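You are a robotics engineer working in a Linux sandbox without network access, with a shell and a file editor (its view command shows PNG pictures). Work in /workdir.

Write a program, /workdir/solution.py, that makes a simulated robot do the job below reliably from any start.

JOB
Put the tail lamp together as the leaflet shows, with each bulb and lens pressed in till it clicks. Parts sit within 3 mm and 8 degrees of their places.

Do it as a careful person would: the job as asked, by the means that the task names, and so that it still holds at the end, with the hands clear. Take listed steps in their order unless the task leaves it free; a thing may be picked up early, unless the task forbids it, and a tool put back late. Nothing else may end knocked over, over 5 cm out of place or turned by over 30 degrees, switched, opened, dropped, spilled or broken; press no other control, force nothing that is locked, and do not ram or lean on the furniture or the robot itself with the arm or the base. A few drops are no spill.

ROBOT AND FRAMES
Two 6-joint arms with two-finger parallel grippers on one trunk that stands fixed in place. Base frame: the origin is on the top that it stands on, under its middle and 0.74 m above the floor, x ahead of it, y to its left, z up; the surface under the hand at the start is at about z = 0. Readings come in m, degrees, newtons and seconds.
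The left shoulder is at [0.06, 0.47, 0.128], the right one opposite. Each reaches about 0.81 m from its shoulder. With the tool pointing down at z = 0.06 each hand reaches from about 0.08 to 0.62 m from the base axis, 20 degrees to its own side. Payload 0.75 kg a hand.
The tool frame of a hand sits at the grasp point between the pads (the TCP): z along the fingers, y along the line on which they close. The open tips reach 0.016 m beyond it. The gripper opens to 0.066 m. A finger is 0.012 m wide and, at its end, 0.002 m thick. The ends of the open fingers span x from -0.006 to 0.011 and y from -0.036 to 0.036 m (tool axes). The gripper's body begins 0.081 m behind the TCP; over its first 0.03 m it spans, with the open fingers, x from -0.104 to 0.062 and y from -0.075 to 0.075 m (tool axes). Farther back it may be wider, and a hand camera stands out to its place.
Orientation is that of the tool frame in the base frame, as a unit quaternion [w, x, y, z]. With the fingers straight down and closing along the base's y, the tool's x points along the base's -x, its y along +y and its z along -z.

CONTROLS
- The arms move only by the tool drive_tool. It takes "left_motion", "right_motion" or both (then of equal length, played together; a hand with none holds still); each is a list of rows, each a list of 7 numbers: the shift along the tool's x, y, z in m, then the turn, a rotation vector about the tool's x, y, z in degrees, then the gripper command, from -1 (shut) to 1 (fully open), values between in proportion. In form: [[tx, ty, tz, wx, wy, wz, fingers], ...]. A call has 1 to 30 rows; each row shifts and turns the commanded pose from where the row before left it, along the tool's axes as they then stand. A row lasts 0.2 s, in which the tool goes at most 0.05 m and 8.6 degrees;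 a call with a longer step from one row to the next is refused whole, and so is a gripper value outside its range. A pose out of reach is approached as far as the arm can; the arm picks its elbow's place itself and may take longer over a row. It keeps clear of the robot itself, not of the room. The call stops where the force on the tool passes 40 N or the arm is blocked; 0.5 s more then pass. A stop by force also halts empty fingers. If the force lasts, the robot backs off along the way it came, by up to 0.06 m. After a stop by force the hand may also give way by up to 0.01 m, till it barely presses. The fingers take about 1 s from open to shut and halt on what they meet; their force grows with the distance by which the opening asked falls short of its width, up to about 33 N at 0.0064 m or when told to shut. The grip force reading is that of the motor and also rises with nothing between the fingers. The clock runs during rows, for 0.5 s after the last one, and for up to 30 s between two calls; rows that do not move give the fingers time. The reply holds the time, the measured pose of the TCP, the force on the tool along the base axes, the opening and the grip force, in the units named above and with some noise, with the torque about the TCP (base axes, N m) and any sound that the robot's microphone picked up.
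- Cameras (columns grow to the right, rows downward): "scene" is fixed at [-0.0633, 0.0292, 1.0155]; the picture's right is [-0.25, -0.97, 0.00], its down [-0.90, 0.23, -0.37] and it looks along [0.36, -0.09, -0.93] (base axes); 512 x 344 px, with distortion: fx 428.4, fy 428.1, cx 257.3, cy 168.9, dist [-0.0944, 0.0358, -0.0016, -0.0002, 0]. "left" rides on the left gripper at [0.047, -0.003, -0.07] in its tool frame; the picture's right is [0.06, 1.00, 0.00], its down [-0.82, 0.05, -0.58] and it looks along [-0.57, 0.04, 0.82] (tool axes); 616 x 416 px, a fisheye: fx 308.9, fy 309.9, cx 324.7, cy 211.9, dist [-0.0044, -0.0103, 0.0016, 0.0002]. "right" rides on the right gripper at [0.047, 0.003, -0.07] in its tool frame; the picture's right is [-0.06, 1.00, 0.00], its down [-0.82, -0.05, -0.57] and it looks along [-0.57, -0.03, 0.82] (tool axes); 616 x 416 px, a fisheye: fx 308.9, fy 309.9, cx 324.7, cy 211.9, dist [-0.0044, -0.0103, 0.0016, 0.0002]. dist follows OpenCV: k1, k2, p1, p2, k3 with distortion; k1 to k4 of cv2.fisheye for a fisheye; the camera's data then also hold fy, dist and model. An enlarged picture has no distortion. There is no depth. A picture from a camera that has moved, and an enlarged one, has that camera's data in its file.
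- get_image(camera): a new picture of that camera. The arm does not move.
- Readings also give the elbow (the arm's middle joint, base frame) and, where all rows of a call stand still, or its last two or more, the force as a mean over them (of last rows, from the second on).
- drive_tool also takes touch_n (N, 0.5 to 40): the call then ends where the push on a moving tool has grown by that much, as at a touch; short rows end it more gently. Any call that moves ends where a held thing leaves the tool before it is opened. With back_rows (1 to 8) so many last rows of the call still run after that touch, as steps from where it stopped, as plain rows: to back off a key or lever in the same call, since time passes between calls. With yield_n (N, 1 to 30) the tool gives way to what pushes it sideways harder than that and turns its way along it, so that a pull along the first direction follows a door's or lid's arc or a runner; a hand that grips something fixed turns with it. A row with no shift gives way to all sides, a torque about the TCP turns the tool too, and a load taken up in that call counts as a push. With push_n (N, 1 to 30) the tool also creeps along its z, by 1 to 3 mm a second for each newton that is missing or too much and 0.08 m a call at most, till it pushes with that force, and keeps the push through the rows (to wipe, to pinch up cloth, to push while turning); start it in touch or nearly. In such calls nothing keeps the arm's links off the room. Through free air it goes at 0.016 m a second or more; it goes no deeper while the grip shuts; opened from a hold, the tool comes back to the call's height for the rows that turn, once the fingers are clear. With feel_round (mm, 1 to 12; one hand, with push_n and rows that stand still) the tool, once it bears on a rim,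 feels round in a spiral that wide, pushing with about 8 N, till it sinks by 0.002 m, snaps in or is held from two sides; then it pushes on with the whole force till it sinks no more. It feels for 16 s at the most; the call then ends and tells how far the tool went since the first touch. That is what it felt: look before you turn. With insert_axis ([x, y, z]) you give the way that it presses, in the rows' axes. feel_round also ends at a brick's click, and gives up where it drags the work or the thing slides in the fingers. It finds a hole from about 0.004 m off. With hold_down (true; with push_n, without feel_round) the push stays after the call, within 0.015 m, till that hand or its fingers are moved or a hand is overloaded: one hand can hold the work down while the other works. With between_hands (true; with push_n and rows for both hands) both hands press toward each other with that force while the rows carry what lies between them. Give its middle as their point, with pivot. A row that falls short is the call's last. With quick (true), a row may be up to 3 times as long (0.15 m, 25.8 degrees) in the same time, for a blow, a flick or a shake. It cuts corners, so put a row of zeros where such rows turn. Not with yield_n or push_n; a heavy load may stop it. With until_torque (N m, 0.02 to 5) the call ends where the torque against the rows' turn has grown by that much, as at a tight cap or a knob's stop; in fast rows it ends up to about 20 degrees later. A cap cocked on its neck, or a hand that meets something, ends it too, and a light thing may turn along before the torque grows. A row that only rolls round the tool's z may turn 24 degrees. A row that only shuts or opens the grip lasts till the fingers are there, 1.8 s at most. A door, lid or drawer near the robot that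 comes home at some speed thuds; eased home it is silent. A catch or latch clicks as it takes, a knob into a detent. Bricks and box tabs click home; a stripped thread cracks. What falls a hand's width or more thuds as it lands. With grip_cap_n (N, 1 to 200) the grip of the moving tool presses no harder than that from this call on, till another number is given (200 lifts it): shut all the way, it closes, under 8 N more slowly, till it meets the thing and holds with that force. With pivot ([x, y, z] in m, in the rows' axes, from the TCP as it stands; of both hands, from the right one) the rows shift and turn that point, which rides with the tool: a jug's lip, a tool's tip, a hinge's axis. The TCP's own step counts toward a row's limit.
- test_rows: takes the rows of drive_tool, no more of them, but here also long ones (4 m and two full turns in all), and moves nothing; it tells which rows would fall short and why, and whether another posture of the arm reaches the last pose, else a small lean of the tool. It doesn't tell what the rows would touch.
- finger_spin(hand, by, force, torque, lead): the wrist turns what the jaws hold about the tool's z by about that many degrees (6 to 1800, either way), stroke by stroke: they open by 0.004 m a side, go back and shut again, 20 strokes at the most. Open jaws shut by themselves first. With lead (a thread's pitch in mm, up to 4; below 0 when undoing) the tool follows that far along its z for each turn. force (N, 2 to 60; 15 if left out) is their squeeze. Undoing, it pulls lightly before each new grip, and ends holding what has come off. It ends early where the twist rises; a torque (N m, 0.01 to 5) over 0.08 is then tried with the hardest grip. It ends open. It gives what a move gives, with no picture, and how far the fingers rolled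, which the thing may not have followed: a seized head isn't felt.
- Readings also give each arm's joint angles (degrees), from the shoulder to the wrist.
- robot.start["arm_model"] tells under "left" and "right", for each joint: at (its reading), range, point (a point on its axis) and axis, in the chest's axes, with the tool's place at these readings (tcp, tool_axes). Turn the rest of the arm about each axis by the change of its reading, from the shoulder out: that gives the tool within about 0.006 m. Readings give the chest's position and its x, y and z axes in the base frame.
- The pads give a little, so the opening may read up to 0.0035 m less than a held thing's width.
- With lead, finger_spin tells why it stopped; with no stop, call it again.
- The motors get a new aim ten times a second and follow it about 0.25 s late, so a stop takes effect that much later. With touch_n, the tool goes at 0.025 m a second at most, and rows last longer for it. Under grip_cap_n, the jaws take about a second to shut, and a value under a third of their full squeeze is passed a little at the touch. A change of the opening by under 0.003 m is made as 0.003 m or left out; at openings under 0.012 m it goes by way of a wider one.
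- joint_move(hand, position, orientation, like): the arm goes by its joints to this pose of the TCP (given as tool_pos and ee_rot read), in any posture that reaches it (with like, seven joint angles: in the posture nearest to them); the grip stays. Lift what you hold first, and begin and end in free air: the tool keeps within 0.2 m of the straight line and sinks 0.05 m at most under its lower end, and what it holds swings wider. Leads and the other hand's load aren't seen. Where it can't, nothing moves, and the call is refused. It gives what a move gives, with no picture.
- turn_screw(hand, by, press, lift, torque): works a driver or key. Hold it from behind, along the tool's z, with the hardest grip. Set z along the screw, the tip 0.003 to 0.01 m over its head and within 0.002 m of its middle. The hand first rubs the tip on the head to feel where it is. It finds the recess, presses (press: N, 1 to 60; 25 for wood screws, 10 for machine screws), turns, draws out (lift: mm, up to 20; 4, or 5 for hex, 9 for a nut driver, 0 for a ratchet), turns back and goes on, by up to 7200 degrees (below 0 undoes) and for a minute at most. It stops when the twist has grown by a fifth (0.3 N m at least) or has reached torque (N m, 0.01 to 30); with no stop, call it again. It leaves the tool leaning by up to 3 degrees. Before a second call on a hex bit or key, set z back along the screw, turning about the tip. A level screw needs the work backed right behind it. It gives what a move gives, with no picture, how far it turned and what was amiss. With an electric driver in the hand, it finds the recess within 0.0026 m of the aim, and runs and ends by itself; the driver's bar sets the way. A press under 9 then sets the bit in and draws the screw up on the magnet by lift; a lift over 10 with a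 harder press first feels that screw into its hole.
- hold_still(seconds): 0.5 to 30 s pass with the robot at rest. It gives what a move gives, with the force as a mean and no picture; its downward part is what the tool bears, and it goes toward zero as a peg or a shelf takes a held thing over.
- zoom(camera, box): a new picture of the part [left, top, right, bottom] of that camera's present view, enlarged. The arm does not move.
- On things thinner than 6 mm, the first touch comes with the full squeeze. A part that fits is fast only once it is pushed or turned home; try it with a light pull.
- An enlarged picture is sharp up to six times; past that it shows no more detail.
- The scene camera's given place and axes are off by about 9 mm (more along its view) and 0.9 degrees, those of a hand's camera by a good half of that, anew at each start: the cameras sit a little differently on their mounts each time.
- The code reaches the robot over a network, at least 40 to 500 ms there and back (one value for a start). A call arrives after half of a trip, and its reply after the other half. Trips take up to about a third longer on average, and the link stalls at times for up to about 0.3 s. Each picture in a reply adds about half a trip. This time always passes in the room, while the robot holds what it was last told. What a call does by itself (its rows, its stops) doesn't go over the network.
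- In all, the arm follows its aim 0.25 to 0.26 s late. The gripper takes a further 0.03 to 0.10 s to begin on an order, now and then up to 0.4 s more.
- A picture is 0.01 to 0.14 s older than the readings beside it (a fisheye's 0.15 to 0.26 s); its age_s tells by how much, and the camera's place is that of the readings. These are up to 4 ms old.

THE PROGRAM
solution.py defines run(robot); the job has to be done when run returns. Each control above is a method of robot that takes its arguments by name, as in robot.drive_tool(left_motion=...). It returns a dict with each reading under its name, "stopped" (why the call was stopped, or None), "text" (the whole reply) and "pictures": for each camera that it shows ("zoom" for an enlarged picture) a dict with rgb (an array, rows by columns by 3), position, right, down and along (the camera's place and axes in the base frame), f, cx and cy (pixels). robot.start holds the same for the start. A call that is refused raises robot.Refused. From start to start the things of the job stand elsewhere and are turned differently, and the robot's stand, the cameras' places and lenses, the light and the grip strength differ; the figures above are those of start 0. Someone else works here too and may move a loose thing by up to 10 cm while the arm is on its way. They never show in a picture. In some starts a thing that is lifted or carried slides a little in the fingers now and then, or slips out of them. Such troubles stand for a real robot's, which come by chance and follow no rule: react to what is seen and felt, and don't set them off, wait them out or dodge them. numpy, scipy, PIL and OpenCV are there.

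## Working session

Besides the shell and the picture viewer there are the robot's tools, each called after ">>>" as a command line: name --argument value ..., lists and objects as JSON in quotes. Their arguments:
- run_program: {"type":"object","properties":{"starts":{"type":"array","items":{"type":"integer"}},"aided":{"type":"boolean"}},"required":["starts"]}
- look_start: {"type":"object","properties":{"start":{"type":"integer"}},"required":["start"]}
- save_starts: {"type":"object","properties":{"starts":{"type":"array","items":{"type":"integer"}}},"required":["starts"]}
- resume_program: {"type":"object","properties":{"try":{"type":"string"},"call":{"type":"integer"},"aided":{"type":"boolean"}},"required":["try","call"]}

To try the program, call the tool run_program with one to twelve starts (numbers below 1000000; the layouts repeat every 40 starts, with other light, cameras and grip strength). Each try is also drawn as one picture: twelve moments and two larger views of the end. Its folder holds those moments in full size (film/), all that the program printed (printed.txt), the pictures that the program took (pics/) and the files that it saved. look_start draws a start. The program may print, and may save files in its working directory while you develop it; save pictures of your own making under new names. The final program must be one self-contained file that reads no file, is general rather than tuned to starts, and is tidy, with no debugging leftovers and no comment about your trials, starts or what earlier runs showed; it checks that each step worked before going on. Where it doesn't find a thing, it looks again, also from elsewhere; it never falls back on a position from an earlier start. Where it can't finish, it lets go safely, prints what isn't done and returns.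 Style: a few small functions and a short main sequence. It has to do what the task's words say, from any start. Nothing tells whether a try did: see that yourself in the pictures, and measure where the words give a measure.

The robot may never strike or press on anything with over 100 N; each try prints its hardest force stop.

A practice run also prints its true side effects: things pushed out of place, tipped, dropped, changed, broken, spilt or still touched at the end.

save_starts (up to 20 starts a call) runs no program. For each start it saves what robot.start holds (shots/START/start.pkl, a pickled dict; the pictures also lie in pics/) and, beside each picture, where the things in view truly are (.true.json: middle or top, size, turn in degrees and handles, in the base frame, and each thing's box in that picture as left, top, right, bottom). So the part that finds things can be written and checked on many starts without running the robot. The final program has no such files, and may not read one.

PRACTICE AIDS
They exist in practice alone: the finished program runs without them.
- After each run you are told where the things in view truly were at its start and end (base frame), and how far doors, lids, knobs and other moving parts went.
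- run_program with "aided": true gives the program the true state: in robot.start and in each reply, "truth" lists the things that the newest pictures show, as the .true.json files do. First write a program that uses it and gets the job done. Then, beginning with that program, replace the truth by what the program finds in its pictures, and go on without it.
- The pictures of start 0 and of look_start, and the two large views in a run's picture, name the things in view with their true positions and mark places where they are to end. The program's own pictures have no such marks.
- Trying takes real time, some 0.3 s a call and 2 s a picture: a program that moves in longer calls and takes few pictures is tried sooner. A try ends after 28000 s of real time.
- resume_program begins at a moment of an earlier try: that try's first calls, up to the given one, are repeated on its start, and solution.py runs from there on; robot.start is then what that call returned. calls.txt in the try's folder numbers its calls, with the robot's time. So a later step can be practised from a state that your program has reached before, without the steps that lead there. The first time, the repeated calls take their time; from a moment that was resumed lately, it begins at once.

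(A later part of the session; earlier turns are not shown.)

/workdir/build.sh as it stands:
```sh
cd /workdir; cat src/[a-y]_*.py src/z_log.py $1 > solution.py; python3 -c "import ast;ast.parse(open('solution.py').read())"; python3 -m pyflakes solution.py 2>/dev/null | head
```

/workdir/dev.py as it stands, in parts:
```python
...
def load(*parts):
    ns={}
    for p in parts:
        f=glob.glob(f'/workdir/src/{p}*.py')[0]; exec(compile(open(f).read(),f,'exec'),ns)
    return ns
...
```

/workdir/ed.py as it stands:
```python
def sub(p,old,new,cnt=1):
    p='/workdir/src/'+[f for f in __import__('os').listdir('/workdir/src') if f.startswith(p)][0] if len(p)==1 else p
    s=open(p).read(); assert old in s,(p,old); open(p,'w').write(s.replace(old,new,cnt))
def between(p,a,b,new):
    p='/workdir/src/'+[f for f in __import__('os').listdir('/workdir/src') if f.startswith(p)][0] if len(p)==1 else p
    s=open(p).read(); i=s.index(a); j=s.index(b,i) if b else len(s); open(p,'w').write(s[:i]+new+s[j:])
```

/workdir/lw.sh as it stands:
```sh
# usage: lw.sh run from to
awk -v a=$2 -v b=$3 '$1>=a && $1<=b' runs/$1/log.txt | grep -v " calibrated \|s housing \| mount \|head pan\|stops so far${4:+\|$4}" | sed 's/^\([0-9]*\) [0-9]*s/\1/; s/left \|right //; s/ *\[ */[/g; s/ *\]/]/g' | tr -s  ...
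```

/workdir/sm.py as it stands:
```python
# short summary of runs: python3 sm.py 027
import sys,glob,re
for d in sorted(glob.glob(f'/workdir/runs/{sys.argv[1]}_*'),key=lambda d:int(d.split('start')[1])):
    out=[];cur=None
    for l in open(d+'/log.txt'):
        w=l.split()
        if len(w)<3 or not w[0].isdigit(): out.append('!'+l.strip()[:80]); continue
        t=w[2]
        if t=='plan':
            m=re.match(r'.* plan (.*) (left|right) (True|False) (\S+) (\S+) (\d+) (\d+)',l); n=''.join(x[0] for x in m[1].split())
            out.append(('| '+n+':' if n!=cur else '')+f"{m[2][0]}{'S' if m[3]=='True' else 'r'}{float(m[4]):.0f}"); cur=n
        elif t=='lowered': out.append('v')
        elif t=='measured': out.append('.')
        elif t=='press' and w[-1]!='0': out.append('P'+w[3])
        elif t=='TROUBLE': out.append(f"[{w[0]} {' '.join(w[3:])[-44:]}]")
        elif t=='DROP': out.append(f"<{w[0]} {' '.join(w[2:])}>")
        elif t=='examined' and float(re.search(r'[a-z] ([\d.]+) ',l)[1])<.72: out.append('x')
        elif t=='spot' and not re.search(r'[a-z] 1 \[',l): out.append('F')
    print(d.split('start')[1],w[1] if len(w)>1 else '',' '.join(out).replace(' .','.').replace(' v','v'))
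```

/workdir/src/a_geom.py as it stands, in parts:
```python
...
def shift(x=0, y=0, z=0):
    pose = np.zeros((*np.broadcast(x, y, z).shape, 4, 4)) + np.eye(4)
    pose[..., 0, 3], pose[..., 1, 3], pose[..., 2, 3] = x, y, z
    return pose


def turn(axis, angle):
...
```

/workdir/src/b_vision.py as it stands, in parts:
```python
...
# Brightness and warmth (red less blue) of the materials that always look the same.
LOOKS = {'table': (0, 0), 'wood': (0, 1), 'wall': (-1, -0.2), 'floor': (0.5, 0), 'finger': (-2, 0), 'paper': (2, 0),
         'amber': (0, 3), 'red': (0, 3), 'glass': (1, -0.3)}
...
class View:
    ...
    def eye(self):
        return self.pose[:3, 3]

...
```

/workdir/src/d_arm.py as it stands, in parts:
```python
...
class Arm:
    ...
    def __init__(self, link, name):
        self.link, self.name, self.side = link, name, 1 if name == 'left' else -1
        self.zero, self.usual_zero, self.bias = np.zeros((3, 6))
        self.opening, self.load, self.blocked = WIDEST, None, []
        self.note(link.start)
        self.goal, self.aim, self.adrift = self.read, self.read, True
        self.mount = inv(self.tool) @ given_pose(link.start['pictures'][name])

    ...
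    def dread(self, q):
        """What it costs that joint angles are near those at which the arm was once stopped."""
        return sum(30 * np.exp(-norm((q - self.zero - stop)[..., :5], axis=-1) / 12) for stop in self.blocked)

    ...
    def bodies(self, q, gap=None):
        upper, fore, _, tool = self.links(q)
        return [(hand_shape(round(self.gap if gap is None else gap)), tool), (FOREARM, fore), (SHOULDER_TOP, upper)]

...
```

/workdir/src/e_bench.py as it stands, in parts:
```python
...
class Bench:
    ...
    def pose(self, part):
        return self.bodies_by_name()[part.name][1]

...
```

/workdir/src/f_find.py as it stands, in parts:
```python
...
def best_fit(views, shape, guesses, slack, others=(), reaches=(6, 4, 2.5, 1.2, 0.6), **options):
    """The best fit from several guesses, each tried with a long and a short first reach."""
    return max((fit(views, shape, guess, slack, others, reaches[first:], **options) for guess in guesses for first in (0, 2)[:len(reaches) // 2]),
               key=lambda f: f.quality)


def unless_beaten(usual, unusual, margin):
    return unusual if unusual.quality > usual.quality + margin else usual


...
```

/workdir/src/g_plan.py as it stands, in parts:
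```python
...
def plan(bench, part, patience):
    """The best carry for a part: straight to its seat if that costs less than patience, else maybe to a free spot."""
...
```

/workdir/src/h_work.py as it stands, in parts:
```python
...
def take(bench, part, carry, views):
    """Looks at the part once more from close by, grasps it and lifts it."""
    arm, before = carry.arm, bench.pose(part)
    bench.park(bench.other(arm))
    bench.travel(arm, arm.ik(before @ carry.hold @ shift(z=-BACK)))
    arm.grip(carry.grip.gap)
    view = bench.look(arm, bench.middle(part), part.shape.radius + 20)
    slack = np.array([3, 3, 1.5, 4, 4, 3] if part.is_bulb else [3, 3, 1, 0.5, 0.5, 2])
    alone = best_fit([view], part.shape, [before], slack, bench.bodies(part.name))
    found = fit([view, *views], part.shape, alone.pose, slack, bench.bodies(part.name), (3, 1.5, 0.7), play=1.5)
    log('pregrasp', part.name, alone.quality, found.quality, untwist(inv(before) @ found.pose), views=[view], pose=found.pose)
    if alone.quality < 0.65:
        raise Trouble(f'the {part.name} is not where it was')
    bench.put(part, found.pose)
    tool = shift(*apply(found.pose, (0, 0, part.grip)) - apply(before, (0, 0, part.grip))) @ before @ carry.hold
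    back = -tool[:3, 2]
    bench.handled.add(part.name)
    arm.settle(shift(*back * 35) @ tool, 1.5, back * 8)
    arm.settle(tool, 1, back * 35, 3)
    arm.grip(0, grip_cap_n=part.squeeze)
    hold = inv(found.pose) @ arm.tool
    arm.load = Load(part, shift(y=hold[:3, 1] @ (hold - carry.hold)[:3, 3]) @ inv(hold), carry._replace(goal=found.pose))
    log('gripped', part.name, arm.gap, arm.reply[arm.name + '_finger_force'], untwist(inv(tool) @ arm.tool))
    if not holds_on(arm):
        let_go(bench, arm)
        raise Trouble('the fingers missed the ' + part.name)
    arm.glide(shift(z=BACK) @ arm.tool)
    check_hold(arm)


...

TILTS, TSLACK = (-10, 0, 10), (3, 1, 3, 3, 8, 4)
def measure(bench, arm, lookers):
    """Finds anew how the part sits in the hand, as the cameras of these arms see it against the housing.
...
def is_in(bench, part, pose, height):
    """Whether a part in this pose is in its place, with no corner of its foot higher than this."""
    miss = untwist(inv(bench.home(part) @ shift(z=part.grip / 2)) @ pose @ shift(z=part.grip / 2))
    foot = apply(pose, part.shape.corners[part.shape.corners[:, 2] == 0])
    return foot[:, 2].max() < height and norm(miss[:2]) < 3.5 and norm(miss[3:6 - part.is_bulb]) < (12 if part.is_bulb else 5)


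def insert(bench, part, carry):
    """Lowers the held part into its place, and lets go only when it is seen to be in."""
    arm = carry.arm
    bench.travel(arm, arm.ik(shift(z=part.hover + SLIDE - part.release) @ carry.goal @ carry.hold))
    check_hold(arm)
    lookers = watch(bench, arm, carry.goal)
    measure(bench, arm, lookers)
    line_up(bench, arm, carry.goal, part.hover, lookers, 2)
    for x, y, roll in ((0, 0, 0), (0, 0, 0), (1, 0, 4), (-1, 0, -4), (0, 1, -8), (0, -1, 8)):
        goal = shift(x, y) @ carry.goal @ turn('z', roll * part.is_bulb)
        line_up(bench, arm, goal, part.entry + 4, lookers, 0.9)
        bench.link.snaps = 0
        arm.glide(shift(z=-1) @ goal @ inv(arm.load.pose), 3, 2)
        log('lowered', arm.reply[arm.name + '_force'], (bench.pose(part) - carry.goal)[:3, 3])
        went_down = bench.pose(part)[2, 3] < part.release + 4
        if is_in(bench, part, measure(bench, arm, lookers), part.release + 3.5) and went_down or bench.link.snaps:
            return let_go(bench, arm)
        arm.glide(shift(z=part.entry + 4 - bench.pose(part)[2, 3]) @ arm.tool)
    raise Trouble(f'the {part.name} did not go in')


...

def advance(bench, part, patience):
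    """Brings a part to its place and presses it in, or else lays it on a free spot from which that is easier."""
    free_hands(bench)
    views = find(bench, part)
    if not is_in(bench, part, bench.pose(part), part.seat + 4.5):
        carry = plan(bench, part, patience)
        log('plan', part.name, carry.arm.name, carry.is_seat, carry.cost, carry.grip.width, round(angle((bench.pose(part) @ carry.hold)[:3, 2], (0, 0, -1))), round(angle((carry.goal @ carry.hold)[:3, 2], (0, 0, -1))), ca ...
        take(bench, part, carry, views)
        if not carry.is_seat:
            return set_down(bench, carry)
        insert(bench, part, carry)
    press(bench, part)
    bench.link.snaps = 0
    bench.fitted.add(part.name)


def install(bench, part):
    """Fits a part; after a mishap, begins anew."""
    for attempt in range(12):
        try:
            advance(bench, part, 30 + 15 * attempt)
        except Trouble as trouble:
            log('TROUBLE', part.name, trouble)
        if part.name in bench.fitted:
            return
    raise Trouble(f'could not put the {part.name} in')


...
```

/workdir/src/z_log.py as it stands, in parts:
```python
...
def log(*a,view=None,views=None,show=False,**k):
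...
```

```bash
cd /workdir && python3 - <<'E'
from ed import *
sub('b',"'floor': (0.5, 0)","'floor': (2, 0)")
sub('h','TILTS, TSLACK = (-10, 0, 10), (3, 1, 3, 3, 8, 4)\n','')
sub('h','TILTS','(-10, 0, 10)'); sub('h','TSLACK','(3, 1, 3, 3, 8, 4)')
sub('h','''    for x, y, roll in ((0, 0, 0), (0, 0, 0), (1, 0, 4), (-1, 0, -4), (0, 1, -8), (0, -1, 8)):
        goal = shift(x, y) @ carry.goal @ turn('z', roll * part.is_bulb)
''','''    for goal in carry.goal @ turn('z', np.array([0, 3, -3]) * part.is_bulb):
''')
sub('h','''def advance(bench, part, patience):''','''def advance(bench, part, attempt):''')
sub('h','''    if not is_in(bench, part, bench.pose(part), part.seat + 4.5):
        carry = plan(bench, part, patience)''','''    if not is_in(bench, part, bench.pose(part), part.seat + 4.5) or attempt % 3 == 2 and not bench.link.snaps:
        carry = plan(bench, part, 30 + 15 * attempt)''')
sub('h','''            advance(bench, part, 30 + 15 * attempt)
        except Trouble as trouble:
            log('TROUBLE', part.name, trouble)
        if part.name in bench.fitted:
            return
''','''            advance(bench, part, attempt)
        except Trouble as trouble:
            log('TROUBLE', part.name, trouble)
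            for arm in bench.arms:
                arm.mishaps.append(arm.read)
        if part.name in bench.fitted:
            return
''')
sub('h','''    """Fits a part; after a mishap, begins anew."""
''','''    """Fits a part; after a mishap, begins anew, in other postures if it can."""
    for arm in bench.arms:
        arm.mishaps.clear()
''')
sub('h','''    alone = best_fit([view], part.shape, [before], slack, bench.bodies(part.name))
''','''    alone, moved = (best_fit([view], part.shape, guesses, slack, bench.bodies(part.name))
                    for guesses in ([before], shift((9, -9, 0, 0), (0, 0, 9, -9)) @ before))
    alone = unless_beaten(alone, moved, 0.15)
''')
sub('d','self.blocked','self.mishaps',9)
sub('d','near those at which the arm was once stopped','near those at which a step went wrong')
sub('d','''(q - self.zero - stop)[..., :5], axis=-1) / 12) for stop in''','''(q - self.zero - read)[..., :5], axis=-1) / 12) for read in''')
E
grep -n blocked src/*; unset ONLY; time N=3 python3 replay.py c '034_*' "lens,stop bulb,refl"
```

```text
reflector  low0 old n 36 lat  0.5  1.4  1.9 | z  0.3  0.9  1.1 | yaw  0.1  0.3  0.7 | tilt  0.2  0.6  0.9 
reflector  low0 new n 36 lat  0.5  1.7  2.5 | z  0.5  0.9  1.3 | yaw  0.1  0.3  0.8 | tilt  0.3  0.8  1.2 | t 6.6
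stop bulb  low0 old n 33 lat  0.6  0.9  1.2 | z  0.5  1.0  1.3 | yaw  1.2  2.6 10.0 | tilt  0.6  1.6  3.3 
stop bulb  low0 new n 33 lat  0.5  0.9  1.1 | z  0.5  0.9  1.2 | yaw  1.1  2.2 24.4 | tilt  0.7  1.5  2.7 | t 5.4
stop lens  low0 old n 33 lat  0.7  1.5  2.7 | z  0.4  1.0  1.4 | yaw  0.1  0.3  0.6 | tilt  0.3  0.8  1.0 
stop lens  low0 new n 33 lat  0.6  1.6  2.6 | z  0.3  1.0  1.4 | yaw  0.1  0.3  0.5 | tilt  0.3  0.8  1.0 | t 4.9
indicator  low0 old n 60 lat  1.0  2.2  2.9 | z  0.4  1.2  6.3 | yaw  0.1  0.3  0.7 | tilt  0.5  0.9  1.4 
indicator  low0 new n 60 lat  1.0  2.2  2.8 | z  0.5  1.2  3.8 | yaw  0.1  0.3  0.7 | tilt  0.5  1.0  3.3 | t 3.2
real	6m29.237s
user	12m38.683s
sys	0m3.069s
```

```bash
cd /workdir && grep -n "blocked\|mishaps" src/*.py; python3 - <<'E'
import pickle,numpy as np
np.set_printoptions(precision=1,suppress=True,linewidth=200)
for ep in pickle.load(open('/tmp/replay_c.pkl','rb')):
    for m in ep:
        if m['new'] is not None and m['old'] is not None and (abs(m['new'][4])>2 or abs(m['new'][3])>4 or np.hypot(*m['new'][:2])>2.2): print(m['run'][2:].replace('_start',':'),m['call'],m['part'][:12],'old',m['old'],'new',m['new'],[tuple(round(float(y),2) for y in x[1:3]) if x[0]=='knocked' else round(float(x[1]),2) for x in m['logs'] if x[0] in('knocked','trued')])
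E
```

```text
src/d_arm.py:53:        self.opening, self.load, self.mishaps = WIDEST, None, []
src/d_arm.py:91:        return sum(30 * np.exp(-norm((q - self.zero - read)[..., :5], axis=-1) / 12) for read in self.mishaps)
src/d_arm.py:181:        self.mishaps.append(self.read)
src/h_work.py:244:        arm.mishaps.clear()
src/h_work.py:251:                arm.mishaps.append(arm.read)
4:10 149 stop bulb old [ -0.    0.8   0.3 -10.   -2.1] new [ 0.   0.8  0.3 24.4 -2. ] [0.84, 0.78, (0.81, 0.83)]
4:10 471 right indica old [-2.1 -0.9 -0.2 -0.1 -1. ] new [-2.2 -1.3 -0.2 -0.1 -1. ] [0.83, (0.83, 0.86)]
4:14 405 left indicat old [-0.4  0.9 -0.6  0.3 -0.5] new [-0.2  2.2 -1.7  0.3 -0.5] [0.73, (0.86, 0.88)]
4:21 390 left indicat old [ 0.4 -0.7  0.6 -0.1  0.4] new [-0.   0.1 -0.2 -0.1  3.3] [0.61, (0.76, 0.85)]
4:21 393 left indicat old [ 0.9 -2.2 -0.5 -0.   0.3] new [ 0.9 -1.2 -0.  -0.1  3.2] [0.66, (0.86, 0.87)]
4:21 396 left indicat old [ 1.7 -1.2 -0.8 -0.1 -0.8] new [ 0.4 -0.3  0.2 -0.2  2.5] [0.67, (0.86, 0.91)]
4:32 375 left indicat old [-2.9  0.3  0.3 -0.1  0.9] new [-2.8  0.4  0.2 -0.1  0.9] [0.4, (0.84, 0.81)]
4:34 703 right indica old [-1.5 -1.4 -0.8  0.  -0.6] new [-2.  -1.4 -0.7  0.  -0.6] [0.73, (0.84, 0.88)]
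4:34 707 right indica old [-2.  -1.7 -0.9 -0.1 -0.9] new [-2.1 -1.4 -1.  -0.1 -0.9] [0.81, (0.88, 0.9)]
4:34 713 right indica old [-1.7 -1.4 -0.6  0.  -0.7] new [-1.7 -1.5 -0.6  0.  -0.7] [0.79, (0.91, 0.91)]
4:35 99 reflector old [-0.4 -0.5 -0.1  0.1 -0. ] new [-2.5 -0.2 -0.9 -0.1  0.6] [0.8, 0.8, (0.83, 0.84)]
4:37 142 stop bulb old [ 0.3  0.6  0.6 -4.8  3.3] new [ 0.3  0.2  0.6 -4.8  2.7] [0.79, 0.77, (0.76, 0.77)]
4:38 447 left indicat old [-0.1  1.7 -4.5 -0.1 -0.7] new [ 1.6  1.5 -1.4 -0.1 -0.7] [0.63, (0.81, 0.82)]
4:39 330 stop lens old [-1.1 -1.  -0.1 -0.  -0.4] new [-1.2 -2.1  1.1 -0.  -0.4] [0.65, (0.83, 0.85)]
4:39 336 stop lens old [-1.  -1.9  0.5 -0.   0.1] new [-1.1 -2.   0.3 -0.   0.1] [0.62, (0.78, 0.78)]
4:39 342 stop lens old [-1.3 -2.3 -1.4  0.2  0.2] new [-0.9 -2.4 -0.2  0.2  0.2] [0.61, (0.79, 0.82)]
```

```bash
cd /workdir && sh build.sh && cp -r src old/src_035 && sed -n '/^def take/,/^def set_down/p;/^def insert/,/^def check_place/p' src/h_work.py && python3 -c "
from mlib import *
print(shift((9, -9, 0, 0), (0, 0, 9, -9)).shape, (np.eye(4)@turn('z', np.array([0, 3, -3]) * False)).shape)"
```

```text
def take(bench, part, carry, views):
    """Looks at the part once more from close by, grasps it and lifts it."""
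    arm, before = carry.arm, bench.pose(part)
    bench.park(bench.other(arm))
    bench.travel(arm, arm.ik(before @ carry.hold @ shift(z=-BACK)))
    arm.grip(carry.grip.gap)
    view = bench.look(arm, bench.middle(part), part.shape.radius + 20)
    slack = np.array([3, 3, 1.5, 4, 4, 3] if part.is_bulb else [3, 3, 1, 0.5, 0.5, 2])
    alone, moved = (best_fit([view], part.shape, guesses, slack, bench.bodies(part.name))
                    for guesses in ([before], shift((9, -9, 0, 0), (0, 0, 9, -9)) @ before))
    alone = unless_beaten(alone, moved, 0.15)
    found = fit([view, *views], part.shape, alone.pose, slack, bench.bodies(part.name), (3, 1.5, 0.7), play=1.5)
    log('pregrasp', part.name, alone.quality, found.quality, untwist(inv(before) @ found.pose), views=[view], pose=found.pose)
    if alone.quality < 0.65:
        raise Trouble(f'the {part.name} is not where it was')
    bench.put(part, found.pose)
    tool = shift(*apply(found.pose, (0, 0, part.grip)) - apply(before, (0, 0, part.grip))) @ before @ carry.hold
    back = -tool[:3, 2]
    bench.handled.add(part.name)
    arm.settle(shift(*back * 35) @ tool, 1.5, back * 8)
    arm.settle(tool, 1, back * 35, 3)
    arm.grip(0, grip_cap_n=part.squeeze)
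    hold = inv(found.pose) @ arm.tool
    arm.load = Load(part, shift(y=hold[:3, 1] @ (hold - carry.hold)[:3, 3]) @ inv(hold), carry._replace(goal=found.pose))
    log('gripped', part.name, arm.gap, arm.reply[arm.name + '_finger_force'], untwist(inv(tool) @ arm.tool))
    if not holds_on(arm):
        let_go(bench, arm)
        raise Trouble('the fingers missed the ' + part.name)
    arm.glide(shift(z=BACK) @ arm.tool)
    check_hold(arm)


def set_down(bench, carry):
def insert(bench, part, carry):
    """Lowers the held part into its place, and lets go only when it is seen to be in."""
    arm = carry.arm
    bench.travel(arm, arm.ik(shift(z=part.hover + SLIDE - part.release) @ carry.goal @ carry.hold))
    check_hold(arm)
    lookers = watch(bench, arm, carry.goal)
    measure(bench, arm, lookers)
    line_up(bench, arm, carry.goal, part.hover, lookers, 2)
    for goal in carry.goal @ turn('z', np.array([0, 3, -3]) * part.is_bulb):
        line_up(bench, arm, goal, part.entry + 4, lookers, 0.9)
        bench.link.snaps = 0
        arm.glide(shift(z=-1) @ goal @ inv(arm.load.pose), 3, 2)
        log('lowered', arm.reply[arm.name + '_force'], (bench.pose(part) - carry.goal)[:3, 3])
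        went_down = bench.pose(part)[2, 3] < part.release + 4
        if is_in(bench, part, measure(bench, arm, lookers), part.release + 3.5) and went_down or bench.link.snaps:
            return let_go(bench, arm)
        arm.glide(shift(z=part.entry + 4 - bench.pose(part)[2, 3]) @ arm.tool)
    raise Trouble(f'the {part.name} did not go in')


def check_place(bench, part, arm):
(4, 4, 4) (3, 4, 4)
```

>>> run_program --starts '[26,34,35,38,0,1,2,3,4,5,6,9]' --aided true

```text
start 26: the program ran to its end; ended at 1385 s after 516 calls; force stops 0; side effects: none; picture: runs/035_start26/film.png
truly, at the start (base frame, m): lamp reflector middle [0.318, 0.236, 0.013], turned 9.0 degrees; stop bulb middle [0.048, 0.112, 0.013], turned -67.0 degrees; amber bulb middle [0.342, -0.016, 0.008], turned 89.0 degrees; amber bulb middle [0.117, 0.144, 0.008], turned 139.0 degrees; stop lens middle [0.315, -0.329, 0.023], turned 79.0 degrees; indicator lens middle [0.235, -0.195, 0.02], turned -68.0 degrees; indicator lens middle [0.073, -0.153, 0.02], turned -157.0 degrees; leaflet middle [0.478, -0.024, 0.133], turned -91.0 degrees
truly, at the end (base frame, m): lamp reflector middle [0.215, 0.03, 0.033], turned -91.0 degrees; amber bulb middle [0.215, -0.058, 0.039], turned -90.0 degrees; stop lens middle [0.215, 0.03, 0.049], turned 90.0 degrees; indicator lens middle [0.215, -0.058, 0.046], turned -90.0 degrees; indicator lens middle [0.215, 0.118, 0.046], turned 90.0 degrees

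start 34: the program ran to its end; ended at 1771 s after 663 calls; force stops 0; side effects: none; picture: runs/035_start34/film.png
truly, at the start (base frame, m): lamp reflector middle [0.348, 0.21, 0.013], turned 51.0 degrees; stop bulb middle [0.046, 0.281, 0.013], turned 168.0 degrees; amber bulb middle [0.321, 0.044, 0.013], turned -25.0 degrees; amber bulb middle [0.271, 0.116, 0.018], turned 135.0 degrees; stop lens middle [0.28, -0.239, 0.023], turned -33.0 degrees; indicator lens middle [0.367, -0.085, 0.02], turned 105.0 degrees; indicator lens middle [0.113, -0.201, 0.02], turned -140.0 degrees; leaflet middle [0.524, -0.02, 0.133], turned -90.0 degrees
truly, at the end (base frame, m): lamp reflector middle [0.265, -0.02, 0.033], turned -90.0 degrees; amber bulb middle [0.265, -0.108, 0.039], turned 92.0 degrees; amber bulb middle [0.265, 0.068, 0.039], turned 90.0 degrees; stop lens middle [0.265, -0.02, 0.049], turned -90.0 degrees; indicator lens middle [0.265, 0.068, 0.046], turned -90.0 degrees; indicator lens middle [0.265, -0.108, 0.046], turned 90.0 degrees

start 35: the program ran to its end; ended at 1329 s after 569 calls; force stops 0; side effects: none; picture: runs/035_start35/film.png
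truly, at the start (base frame, m): lamp reflector middle [0.232, 0.256, 0.013], turned -110.0 degrees; stop bulb middle [0.305, 0.127, 0.013], turned 96.0 degrees; amber bulb middle [0.074, 0.197, 0.007], turned 170.0 degrees; amber bulb middle [0.108, 0.305, 0.016], turned 81.0 degrees; stop lens middle [0.271, -0.328, 0.023], turned -163.0 degrees; indicator lens middle [0.273, -0.23, 0.02], turned -85.0 degrees; indicator lens middle [0.098, -0.285, 0.02], turned -123.0 degrees; leaflet middle [0.477, -0.088, 0.133], turned -88.0 degrees
truly, at the end (base frame, m): lamp reflector middle [0.215, 0.03, 0.033], turned 90.0 degrees; stop bulb middle [0.215, 0.03, 0.043], turned -91.0 degrees; amber bulb middle [0.215, 0.118, 0.039], turned 90.0 degrees; stop lens middle [0.215, 0.03, 0.049], turned -90.0 degrees; indicator lens middle [0.215, 0.118, 0.046], turned 90.0 degrees; indicator lens middle [0.215, -0.058, 0.046], turned 90.0 degrees; leaflet middle [0.483, -0.087, 0.133], turned -91.0 degrees

start 38: the program ran to its end; ended at 1004 s after 437 calls; force stops 0; side effects: none; picture: runs/035_start38/film.png
truly, at the start (base frame, m): lamp reflector middle [0.348, 0.333, 0.013], turned 176.0 degrees; stop bulb middle [0.329, 0.196, 0.013], turned -58.0 degrees; amber bulb middle [0.266, 0.263, 0.008], turned -123.0 degrees; amber bulb middle [0.022, 0.272, 0.008], turned -80.0 degrees; stop lens middle [0.341, -0.298, 0.023], turned 74.0 degrees; indicator lens middle [0.308, -0.158, 0.02], turned 90.0 degrees; indicator lens middle [0.164, -0.21, 0.02], turned -55.0 degrees; leaflet middle [0.483, 0.068, 0.133], turned -93.0 degrees
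truly, at the end (base frame, m): lamp reflector middle [0.265, 0.03, 0.033], turned 91.0 degrees; stop bulb middle [0.265, 0.03, 0.043], turned 90.0 degrees; amber bulb middle [0.265, -0.058, 0.039], turned 90.0 degrees; stop lens middle [0.265, 0.03, 0.049], turned 90.0 degrees; indicator lens middle [0.265, 0.118, 0.046], turned 90.0 degrees; indicator lens middle [0.265, -0.058, 0.046], turned -90.0 degrees

start 0: the program ran to its end; ended at 1460 s after 532 calls; force stops 0; side effects: none; picture: runs/035_start0/film.png
truly, at the start (base frame, m): lamp reflector middle [0.437, 0.269, 0.013], turned -179.0 degrees; stop bulb middle [0.346, 0.402, 0.013], turned 33.0 degrees; amber bulb middle [0.362, 0.114, 0.018], turned 89.0 degrees; amber bulb middle [0.202, 0.365, 0.008], turned -26.0 degrees; stop lens middle [0.403, -0.166, 0.023], turned 73.0 degrees; indicator lens middle [0.284, -0.21, 0.02], turned 115.0 degrees; indicator lens middle [0.218, -0.321, 0.02], turned 151.0 degrees; leaflet middle [0.569, 0.014, 0.133], turned -91.0 degrees
truly, at the end (base frame, m): lamp reflector middle [0.315, 0.03, 0.033], turned 90.0 degrees; stop bulb middle [0.315, 0.03, 0.043], turned 90.0 degrees; amber bulb middle [0.315, -0.058, 0.039], turned 90.0 degrees; amber bulb middle [0.315, 0.118, 0.039], turned 91.0 degrees; stop lens middle [0.315, 0.03, 0.049], turned 90.0 degrees; indicator lens middle [0.315, 0.118, 0.046], turned -90.0 degrees; indicator lens middle [0.315, -0.058, 0.046], turned -90.0 degrees

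start 1: the program ran to its end; ended at 981 s after 435 calls; force stops 0; side effects: none; picture: runs/035_start1/film.png
truly, at the start (base frame, m): lamp reflector middle [0.384, 0.334, 0.013], turned -135.0 degrees; stop bulb middle [0.071, 0.261, 0.013], turned 142.0 degrees; amber bulb middle [0.389, 0.236, 0.008], turned 72.0 degrees; amber bulb middle [0.158, 0.066, 0.008], turned 4.0 degrees; stop lens middle [0.199, -0.352, 0.023], turned -149.0 degrees; indicator lens middle [0.472, -0.3, 0.02], turned 79.0 degrees; indicator lens middle [0.108, 0.0, 0.02], turned 34.0 degrees; leaflet middle [0.544, 0.023, 0.133], turned -95.0 degrees
truly, at the end (base frame, m): lamp reflector middle [0.315, 0.03, 0.033], turned 90.0 degrees; amber bulb middle [0.315, 0.118, 0.039], turned 89.0 degrees; amber bulb middle [0.315, -0.058, 0.039], turned -88.0 degrees; stop lens middle [0.315, 0.03, 0.049], turned 90.0 degrees; indicator lens middle [0.315, -0.058, 0.046], turned -90.0 degrees; indicator lens middle [0.315, 0.118, 0.046], turned 89.0 degrees

start 2: the program ran to its end; ended at 1192 s after 549 calls; force stops 0; side effects: none; picture: runs/035_start2/film.png
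truly, at the start (base frame, m): lamp reflector middle [0.124, 0.259, 0.013], turned -47.0 degrees; stop bulb middle [0.381, 0.427, 0.013], turned -87.0 degrees; amber bulb middle [0.409, 0.197, 0.008], turned -39.0 degrees; amber bulb middle [0.425, 0.048, 0.008], turned 122.0 degrees; stop lens middle [0.409, -0.332, 0.023], turned 54.0 degrees; indicator lens middle [0.426, -0.042, 0.02], turned -73.0 degrees; indicator lens middle [0.272, -0.356, 0.02], turned -158.0 degrees; leaflet middle [0.578, 0.058, 0.133], turned -91.0 degrees
truly, at the end (base frame, m): lamp reflector middle [0.315, 0.03, 0.033], turned -90.0 degrees; stop bulb middle [0.315, 0.03, 0.043], turned 90.0 degrees; amber bulb middle [0.315, 0.118, 0.039], turned 91.0 degrees; amber bulb middle [0.315, -0.058, 0.039], turned -90.0 degrees; stop lens middle [0.315, 0.03, 0.049], turned 90.0 degrees; indicator lens middle [0.315, 0.118, 0.046], turned -90.0 degrees; indicator lens middle [0.315, -0.058, 0.046], turned -90.0 degrees

start 3: the program ran to its end; ended at 1593 s after 676 calls; force stops 0; side effects: none; picture: runs/035_start3/film.png
truly, at the start (base frame, m): lamp reflector middle [0.322, 0.253, 0.013], turned -108.0 degrees; stop bulb middle [0.119, 0.071, 0.013], turned -80.0 degrees; amber bulb middle [0.117, 0.315, 0.008], turned -167.0 degrees; amber bulb middle [0.38, 0.039, 0.008], turned -137.0 degrees; stop lens middle [0.131, -0.113, 0.023], turned 82.0 degrees; indicator lens middle [0.318, -0.264, 0.02], turned 22.0 degrees; indicator lens middle [0.185, -0.362, 0.02], turned -116.0 degrees; leaflet middle [0.528, -0.009, 0.133], turned -89.0 degrees
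truly, at the end (base frame, m): lamp reflector middle [0.265, -0.02, 0.033], turned 90.0 degrees; stop bulb middle [0.265, -0.02, 0.043], turned 90.0 degrees; amber bulb middle [0.265, 0.068, 0.039], turned 92.0 degrees; amber bulb middle [0.265, -0.108, 0.039], turned -88.0 degrees; stop lens middle [0.265, -0.02, 0.049], turned 90.0 degrees; indicator lens middle [0.265, 0.068, 0.046], turned 90.0 degrees; indicator lens middle [0.265, -0.108, 0.046], turned -90.0 degrees

start 4: the program ran to its end; ended at 1185 s after 525 calls; force stops 0; side effects: none; picture: runs/035_start4/film.png
truly, at the start (base frame, m): lamp reflector middle [0.303, 0.197, 0.013], turned -91.0 degrees; stop bulb middle [0.186, 0.281, 0.013], turned 17.0 degrees; amber bulb middle [0.186, 0.189, 0.008], turned 39.0 degrees; amber bulb middle [0.231, 0.177, 0.008], turned 125.0 degrees; stop lens middle [0.261, -0.309, 0.023], turned 133.0 degrees; indicator lens middle [0.036, -0.161, 0.02], turned -20.0 degrees; indicator lens middle [0.14, -0.298, 0.02], turned -167.0 degrees; leaflet middle [0.471, -0.014, 0.133], turned -93.0 degrees
truly, at the end (base frame, m): lamp reflector middle [0.215, -0.02, 0.033], turned 90.0 degrees; stop bulb middle [0.215, -0.02, 0.043], turned -90.0 degrees; amber bulb middle [0.215, 0.068, 0.039], turned 90.0 degrees; amber bulb middle [0.215, -0.108, 0.039], turned -90.0 degrees; stop lens middle [0.215, -0.02, 0.049], turned 90.0 degrees; indicator lens middle [0.215, 0.068, 0.046], turned -90.0 degrees; indicator lens middle [0.215, -0.108, 0.046], turned -90.0 degrees

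start 5: the program ran to its end; ended at 1144 s after 486 calls; force stops 0; side effects: none; picture: runs/035_start5/film.png
truly, at the start (base frame, m): lamp reflector middle [0.416, 0.255, 0.013], turned 90.0 degrees; stop bulb middle [0.198, 0.369, 0.014], turned 61.0 degrees; amber bulb middle [0.399, 0.375, 0.008], turned 126.0 degrees; amber bulb middle [0.346, 0.25, 0.008], turned 154.0 degrees; stop lens middle [0.3, -0.248, 0.023], turned -122.0 degrees; indicator lens middle [0.416, -0.162, 0.02], turned -155.0 degrees; indicator lens middle [0.082, -0.244, 0.02], turned -179.0 degrees; leaflet middle [0.571, 0.051, 0.133], turned -90.0 degrees
truly, at the end (base frame, m): lamp reflector middle [0.315, 0.03, 0.033], turned 90.0 degrees; stop bulb middle [0.315, 0.03, 0.043], turned 90.0 degrees; amber bulb middle [0.315, 0.118, 0.039], turned 90.0 degrees; amber bulb middle [0.315, -0.058, 0.039], turned -90.0 degrees; stop lens middle [0.315, 0.03, 0.049], turned -90.0 degrees; indicator lens middle [0.315, 0.118, 0.046], turned -90.0 degrees; indicator lens middle [0.315, -0.058, 0.046], turned 90.0 degrees

start 6: the program ran to its end; ended at 1096 s after 446 calls; force stops 0; side effects: none; picture: runs/035_start6/film.png
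truly, at the start (base frame, m): lamp reflector middle [0.404, -0.013, 0.013], turned 151.0 degrees; stop bulb middle [0.15, 0.165, 0.013], turned 176.0 degrees; amber bulb middle [0.336, 0.317, 0.008], turned 126.0 degrees; amber bulb middle [0.364, 0.212, 0.008], turned 16.0 degrees; stop lens middle [0.12, -0.066, 0.023], turned -114.0 degrees; indicator lens middle [0.273, -0.278, 0.02], turned 162.0 degrees; indicator lens middle [0.403, -0.243, 0.02], turned 160.0 degrees; leaflet middle [0.576, 0.036, 0.133], turned -89.0 degrees
truly, at the end (base frame, m): lamp reflector middle [0.315, 0.03, 0.033], turned 90.0 degrees; stop bulb middle [0.315, 0.03, 0.043], turned 88.0 degrees; amber bulb middle [0.315, 0.118, 0.039], turned 92.0 degrees; amber bulb middle [0.315, -0.058, 0.039], turned 89.0 degrees; stop lens middle [0.315, 0.03, 0.049], turned -90.0 degrees; indicator lens middle [0.315, -0.058, 0.046], turned 90.0 degrees; indicator lens middle [0.315, 0.118, 0.046], turned -90.0 degrees

start 9: the program ran to its end; ended at 1429 s after 532 calls; force stops 0; side effects: none; picture: runs/035_start9/film.png
truly, at the start (base frame, m): lamp reflector middle [0.304, 0.209, 0.013], turned 35.0 degrees; stop bulb middle [0.368, -0.031, 0.013], turned 30.0 degrees; amber bulb middle [0.204, 0.168, 0.015], turned -126.0 degrees; amber bulb middle [0.214, 0.102, 0.018], turned 68.0 degrees; stop lens middle [0.296, -0.252, 0.023], turned -87.0 degrees; indicator lens middle [0.043, -0.15, 0.02], turned -120.0 degrees; indicator lens middle [0.181, -0.224, 0.02], turned 86.0 degrees; leaflet middle [0.533, -0.023, 0.133], turned -90.0 degrees
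truly, at the end (base frame, m): lamp reflector middle [0.265, -0.021, 0.033], turned 90.0 degrees; stop bulb middle [0.265, -0.02, 0.043], turned -90.0 degrees; amber bulb middle [0.265, 0.068, 0.039], turned -90.0 degrees; amber bulb middle [0.265, -0.108, 0.039], turned 89.0 degrees; stop lens middle [0.265, -0.02, 0.049], turned -90.0 degrees; indicator lens middle [0.265, 0.068, 0.046], turned 90.0 degrees; indicator lens middle [0.265, -0.108, 0.046], turned 90.0 degrees
```

```bash
cd /workdir && python3 sm.py 035; cat runs/035_*/printed.txt | head
```

```text
0 1451s | r:lS2......v. | sb:lS22.......v...v. P12 | lab:lr37 lS19...v. P16 | rab:lr39 lS18....v. P16 | sl:rS1....v. P24 | lil:rS6....v. P20 | ril:rS0...v. P24
1 974s | r:lS2...v. | sb:lS19...v. P20 | lab:lS16....v. P16 | rab:lr31 rS23...v. P16 | sl:rS2...v. P24 | lil:lS5....v. P20 | ril:rS0...v. P24
2 1185s | r:lS3 [89 reflector the reflector is not where it was] lr22 lS3...v. | sb:lS19...v. P20 | lab:lr28 lS23...v. P16 | rab:lr29 rS26......v. P16 | sl:rS1...v. P28 | lil:lS3......v. P24 | ril:rS0...v. P24
3 1586s | r:lS2...v. | sb:lS30...v. [183 the stop bulb sits too far askew in the hand] lS28........v. [259 the stop bulb sits too far askew in the hand] lS29......v. P20 | lab:lS20 [352 bulb the left amber bulb is not where it was] lS31...v. P16 | rab:lr28 rS25......v. P12 | sl:rr11 rS1...v. P24 | lil:rS1....v. P24 | ril:rS2....v. P20
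4 1179s | r:lS3.....v...v. | sb:lr29 rS19...v. P20 | lab:lr30 lS19.....v. P16 | rab:rS27...v. P20 | sl:rS0...v. P24 | lil:rS8...v. P24 | ril:rS1......v. P24
5 1137s | r:lS2...v. | sb:lr29 lS19...v.....v...v. P16 | lab:lS18...v. P16 | rab:lr28 rS18...v. P20 | sl:rS1...v. P24 | lil:rS8.....v. P20 | ril:rS1...v. P20
6 1088s | r:lS5...v. | sb:lS19....v. P20 | lab:lS18...v. P20 | rab:lS20......v. P16 | sl:lS12......v. P24 | lil:rS5...v. P24 | ril:rS0....v. P24
9 1420s x x x | r:lS2 [114 reflector the reflector is not where it was] lS9.....v. | sb:rS20....v. P16 | lab:lr34 rS18....v..v..v. P16 | rab:lS35...v. P16 | sl:rS0.....v. P24 | lil:rr13 rS1...v. P24 | ril:rS0...v. P24
26 1376s | r:lS2.....v. | sb:lr45 rS18...v. P20 | lab:lS27. [218 ft amber bulb sits too far askew in the hand] lS21...v..v. P16 | rab:rr30 rS34....v. P16 | sl:rS1...v. P24 | lil:rS8 [416  the left indicator lens is not where it was] rS10...v. P20 | ril:rS0....v. P20
34 1764s x x | r:lS2...v. | sb:lS19...v.....v.....v. [224 stop bulb the stop bulb is not in its place] F x F x F lS2....v. P20 | lab:lr45 lS19...v. P20 | rab:lr360 lr33 lS19.....v. P16 | sl:rS0.....v. P24 | lil:rS1......v. P24 | ril:rS2...v. P24
35 1322s | r:lS2...v. | sb:lS22 [131 stop bulb the stop bulb is not where it was] lS31...v..v..v. [184 stop bulb the stop bulb did not go in] lr22 rS17......v. P16 | lab:lr46 lS18...v. P12 | rab:lr54 lS18...v. P12 | sl:rS0...v. P24 | lil:rS5...v. P20 | ril:rS4...v. P24
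38 997s | r:lS2...v. | sb:lS21...v. P16 | lab:lr47 lS19...v. P16 | rab:lS21....v. P16 | sl:rS0....v. P24 | lil:rS5.....v. P24 | ril:rS0...v. P24
```

```bash
cd /workdir && for a in "3 150 262" "34 150 230"; do set -- $a; echo == $1; W=175 sh lw.sh 035_start$1 $2 $3 "told\|trued\|spot"; done
```

```text
== 3
156 examined stop bulb 0.88 0[122.1 72.9 13.4][0. -1. -0.] TRUE[119. 71. 13.] -80.0 90[0.0, 0.026]
156 plan stop bulb True 30.14 26 26 65[267.3 -17.7 25.]
159 pregrasp stop bulb 0.89 0.85[-0.6 -0.1 0. -0. 0.1 0.2]
166 gripped stop bulb 24.4 19.1[1.6 1.4 -0.7 -0.2 0.1 0.1]
172 knocked 0.64 0.66
172 measured stop bulb 0.64[-0.2 1.9 1.3 1.7 0.2 -5.1][0.6 -4.4 79.7 -0.7 3. 174.7] TRUE[266. -23. 100.] 78.0 0[0.077, 0.124]
175 knocked 0.7 0.7
175 measured stop bulb 0.7[0.6 -0.1 -0.1 -1. 1.1 -3.4][-0.3 0. 58.4 -2.2 -1.1 176.2] TRUE[265. -19. 79.] 83.0 1[0.056, 0.103]
179 knocked 0.74 0.77
179 measured stop bulb 0.74[0. -0.5 -0.2 -0.6 -0. -2.1][-0.6 0.3 35.1 -0. -0.9 177.4] TRUE[265. -19. 56.] 87.0 2[0.033, 0.08]
180 lowered[0.4, 2.1, 3.1][3.3 -2.7 7.8]
182 knocked 0.76 0.77
182 measured stop bulb 0.76[-0.3 -0.8 -1.2 -1.1 0.9 -2.1][4. -1.7 31.5 -2.3 -0. 178.1] TRUE[269. -21. 54.] 89.0 2[0.031, 0.077]
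183 TROUBLE stop bulb the stop bulb sits too far askew in the hand
203 examined stop bulb 0.9 0[144.3 72.4 12.6][-0.3 1. -0.] TRUE[142. 71. 13.] 145.0 90[-0.003, 0.029]
203 plan stop bulb True 27.87 26 50 40[267.3 -17.7 25.]
207 pregrasp stop bulb 0.87 0.83[0.1 1.2 0.4 0.4 0.2 0.1]
212 gripped stop bulb 24.2 18.7[1.5 0.8 0.5 -0.1 0. -0.4]
219 knocked 0.72 0.75
219 measured stop bulb 0.72[1.7 2.2 0.1 4.9 -1.5 -34.6][1.5 2.6 77.4 4.9 -1.8 -34.8] TRUE[265. -20. 99.] 90.0 1[0.076, 0.123]
223 knocked 0.77 0.81
223 measured stop bulb 0.77[-0.9 1.9 4.1 0.2 1. 39.4][-1. 1.3 62.6 -0.3 1.2 39.3] TRUE[265. -22. 81.] 125.0 7[0.056, 0.106]
227 knocked 0.66 0.68
227 measured stop bulb 0.66[-1.2 0.6 -0.2 0.9 1.4 14.7][-2.4 1.1 56.6 0.9 1.7 14.7] TRUE[263. -22. 75.] 85.0 6[0.05, 0.1]
231 knocked 0.77 0.76
231 measured stop bulb 0.77[-3.3 -1. 0.4 -2.6 3.5 -20.8][-3.3 -0.1 57.6 -2.4 3.5 -20.7] TRUE[264. -22. 76.] 71.0 6[0.051, 0.1]
237 knocked 0.68 0.73
237 measured stop bulb 0.68[0.1 1.2 -0.2 0.8 -0.7 0.2][0.3 2.3 57.4 0.7 -0.8 0.1] TRUE[266. -21. 76.] 91.0 3[0.052, 0.1]
243 knocked 0.74 0.74
243 measured stop bulb 0.74[0.1 1.2 0.2 3. 1. 35.6][-0.3 0.5 35.8 2.8 1. 35.7] TRUE[266. -24. 54.] 91.0 4[0.03, 0.078]
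249 knocked 0.78 0.75
249 measured stop bulb 0.78[-3.2 1. 0.3 2. 4.6 9.1][-3.7 1.4 36.1 2.7 4.5 9.1] TRUE[263. -23. 54.] 55.0 3[0.03, 0.078]
255 knocked 0.78 0.77
255 measured stop bulb 0.78[-0.3 0.2 0.1 0.3 0.5 -2.5][0.3 -0.5 36.2 0.4 0.5 -2.4] TRUE[265. -24. 54.] 46.0 6[0.03, 0.078]
256 lowered[1.2, -2.2, 13.3][2.8 -3.9 9.9]
258 knocked 0.77 0.76
258 measured stop bulb 0.77[-0.4 0.9 1.7 0.6 1.6 -35.7][1.9 -2.7 36.5 -0.2 0.2 -35.9] TRUE[267. -26. 54.] 48.0 2[0.031, 0.077]
259 TROUBLE stop bulb the stop bulb sits too far askew in the hand
== 34
152 gripped stop bulb 24.7 19.0[-1.1 0. 1.3 -0.2 0.3 -0.]
158 knocked 0.89 0.9
158 measured stop bulb 0.89[0. -0.1 0.2 0.4 0.1 -3.1][-1.4 1.7 77.5 -0.1 -0. -3.3] TRUE[264. -18. 100.] 86.0 0[0.077, 0.123]
161 knocked 0.87 0.88
161 measured stop bulb 0.87[-0.1 0.4 0.1 0.6 0.2 -0.7][0.5 0.8 59.8 0.1 0.2 -0.7] TRUE[266. -20. 82.] 90.0 0[0.059, 0.106]
167 knocked 0.85 0.86
167 measured stop bulb 0.85[-0. -0.2 -0. -0.2 -0.1 -0.4][0.7 -0.2 36.1 -0.2 -0. -0.4] TRUE[266. -20. 59.] 90.0 0[0.036, 0.082]
168 lowered[0.5, -0.6, 1.4][-0.5 -0. -2.2]
170 knocked 0.57 0.65
170 measured stop bulb 0.65[0.8 5.6 -0.7 2.1 -2.3 0.4][-7.1 6.8 14. 1.2 -2.1 1.5] TRUE[265. -20. 45.] 90.0 0[0.022, 0.068]
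174 knocked 0.6 0.64
174 measured stop bulb 0.6[-1. -0.9 4.2 -0.9 0.7 0.3][3. 0. 38.1 -0.8 1.4 3.9] TRUE[275. -25. 68.] 92.0 2[0.044, 0.091]
180 knocked 0.65 0.64
180 measured stop bulb 0.65[-0.8 -1.9 -3.4 1.7 2.6 22.1][-3.9 3. 30. 2.2 2.6 23.8] TRUE[269. -27. 66.] 91.0 1[0.043, 0.089]
186 knocked 0.68 0.7
186 measured stop bulb 0.68[1. -0.6 0.4 0.2 -1.9 -1.8][1.9 3.7 30.1 0.9 -3.9 -0.2] TRUE[276. -26. 65.] 71.0 3[0.042, 0.089]
190 knocked 0.74 0.74
190 measured stop bulb 0.74[-0.4 -0.4 1.2 -0.8 0.7 -20.8][-0.5 -0.4 37.5 -0.8 0.4 -17.9] TRUE[275. -29. 72.] 74.0 2[0.048, 0.095]
191 lowered[1.1, -2.9, 0.8][-1.6 1.5 -2.6]
193 knocked 0.57 0.62
193 measured stop bulb 0.57[-0. -0.1 -1.2 0.4 0.2 -1.6][-8.7 4.4 21. 1.3 2.2 1.3] TRUE[267. -30. 61.] 93.0 3[0.037, 0.084]
200 knocked 0.62 0.67
200 measured stop bulb 0.62[0. -0.1 0. -0.3 -0.1 1.5][-0.7 -3.3 32.4 0.3 1. -1.1] TRUE[277. -34. 76.] 88.0 4[0.052, 0.101]
206 knocked 0.63 0.63
206 measured stop bulb 0.63[0.1 -0.6 0. -0.1 0.1 0.3][-0.6 -0.7 37.5 0.1 0.3 -3.1] TRUE[277. -32. 80.] 86.0 5[0.056, 0.105]
210 knocked 0.62 0.65
210 measured stop bulb 0.62[-0.1 0.1 0.1 0. 0.2 -0.4][1.3 1.4 36.6 0.3 -0. -3.4] TRUE[278. -31. 78.] 86.0 6[0.054, 0.103]
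216 knocked 0.63 0.64
216 measured stop bulb 0.63[0.1 0.3 -0.1 -0.3 -0.4 0.4][-0.5 0.2 34.1 -0. -0.5 -3.] TRUE[276. -33. 75.] 86.0 6[0.051, 0.1]
217 lowered[0.0, -1.1, -2.0][1.3 0.6 -4.6]
219 knocked 0.61 0.63
219 measured stop bulb 0.61[-0.2 -0.7 0.4 1.3 0.5 37.3][1.5 0.5 22. 1.5 -0.4 33.9] TRUE[278. -33. 61.] 86.0 5[0.036, 0.085]
224 in place stop bulb 0.58[0.7 -0.3 -0.4 -0.5 0.2 0.2] TRUE[273. -30. 46.] 74.0 1[0.023, 0.069]
224 TROUBLE stop bulb the stop bulb is not in its place
```

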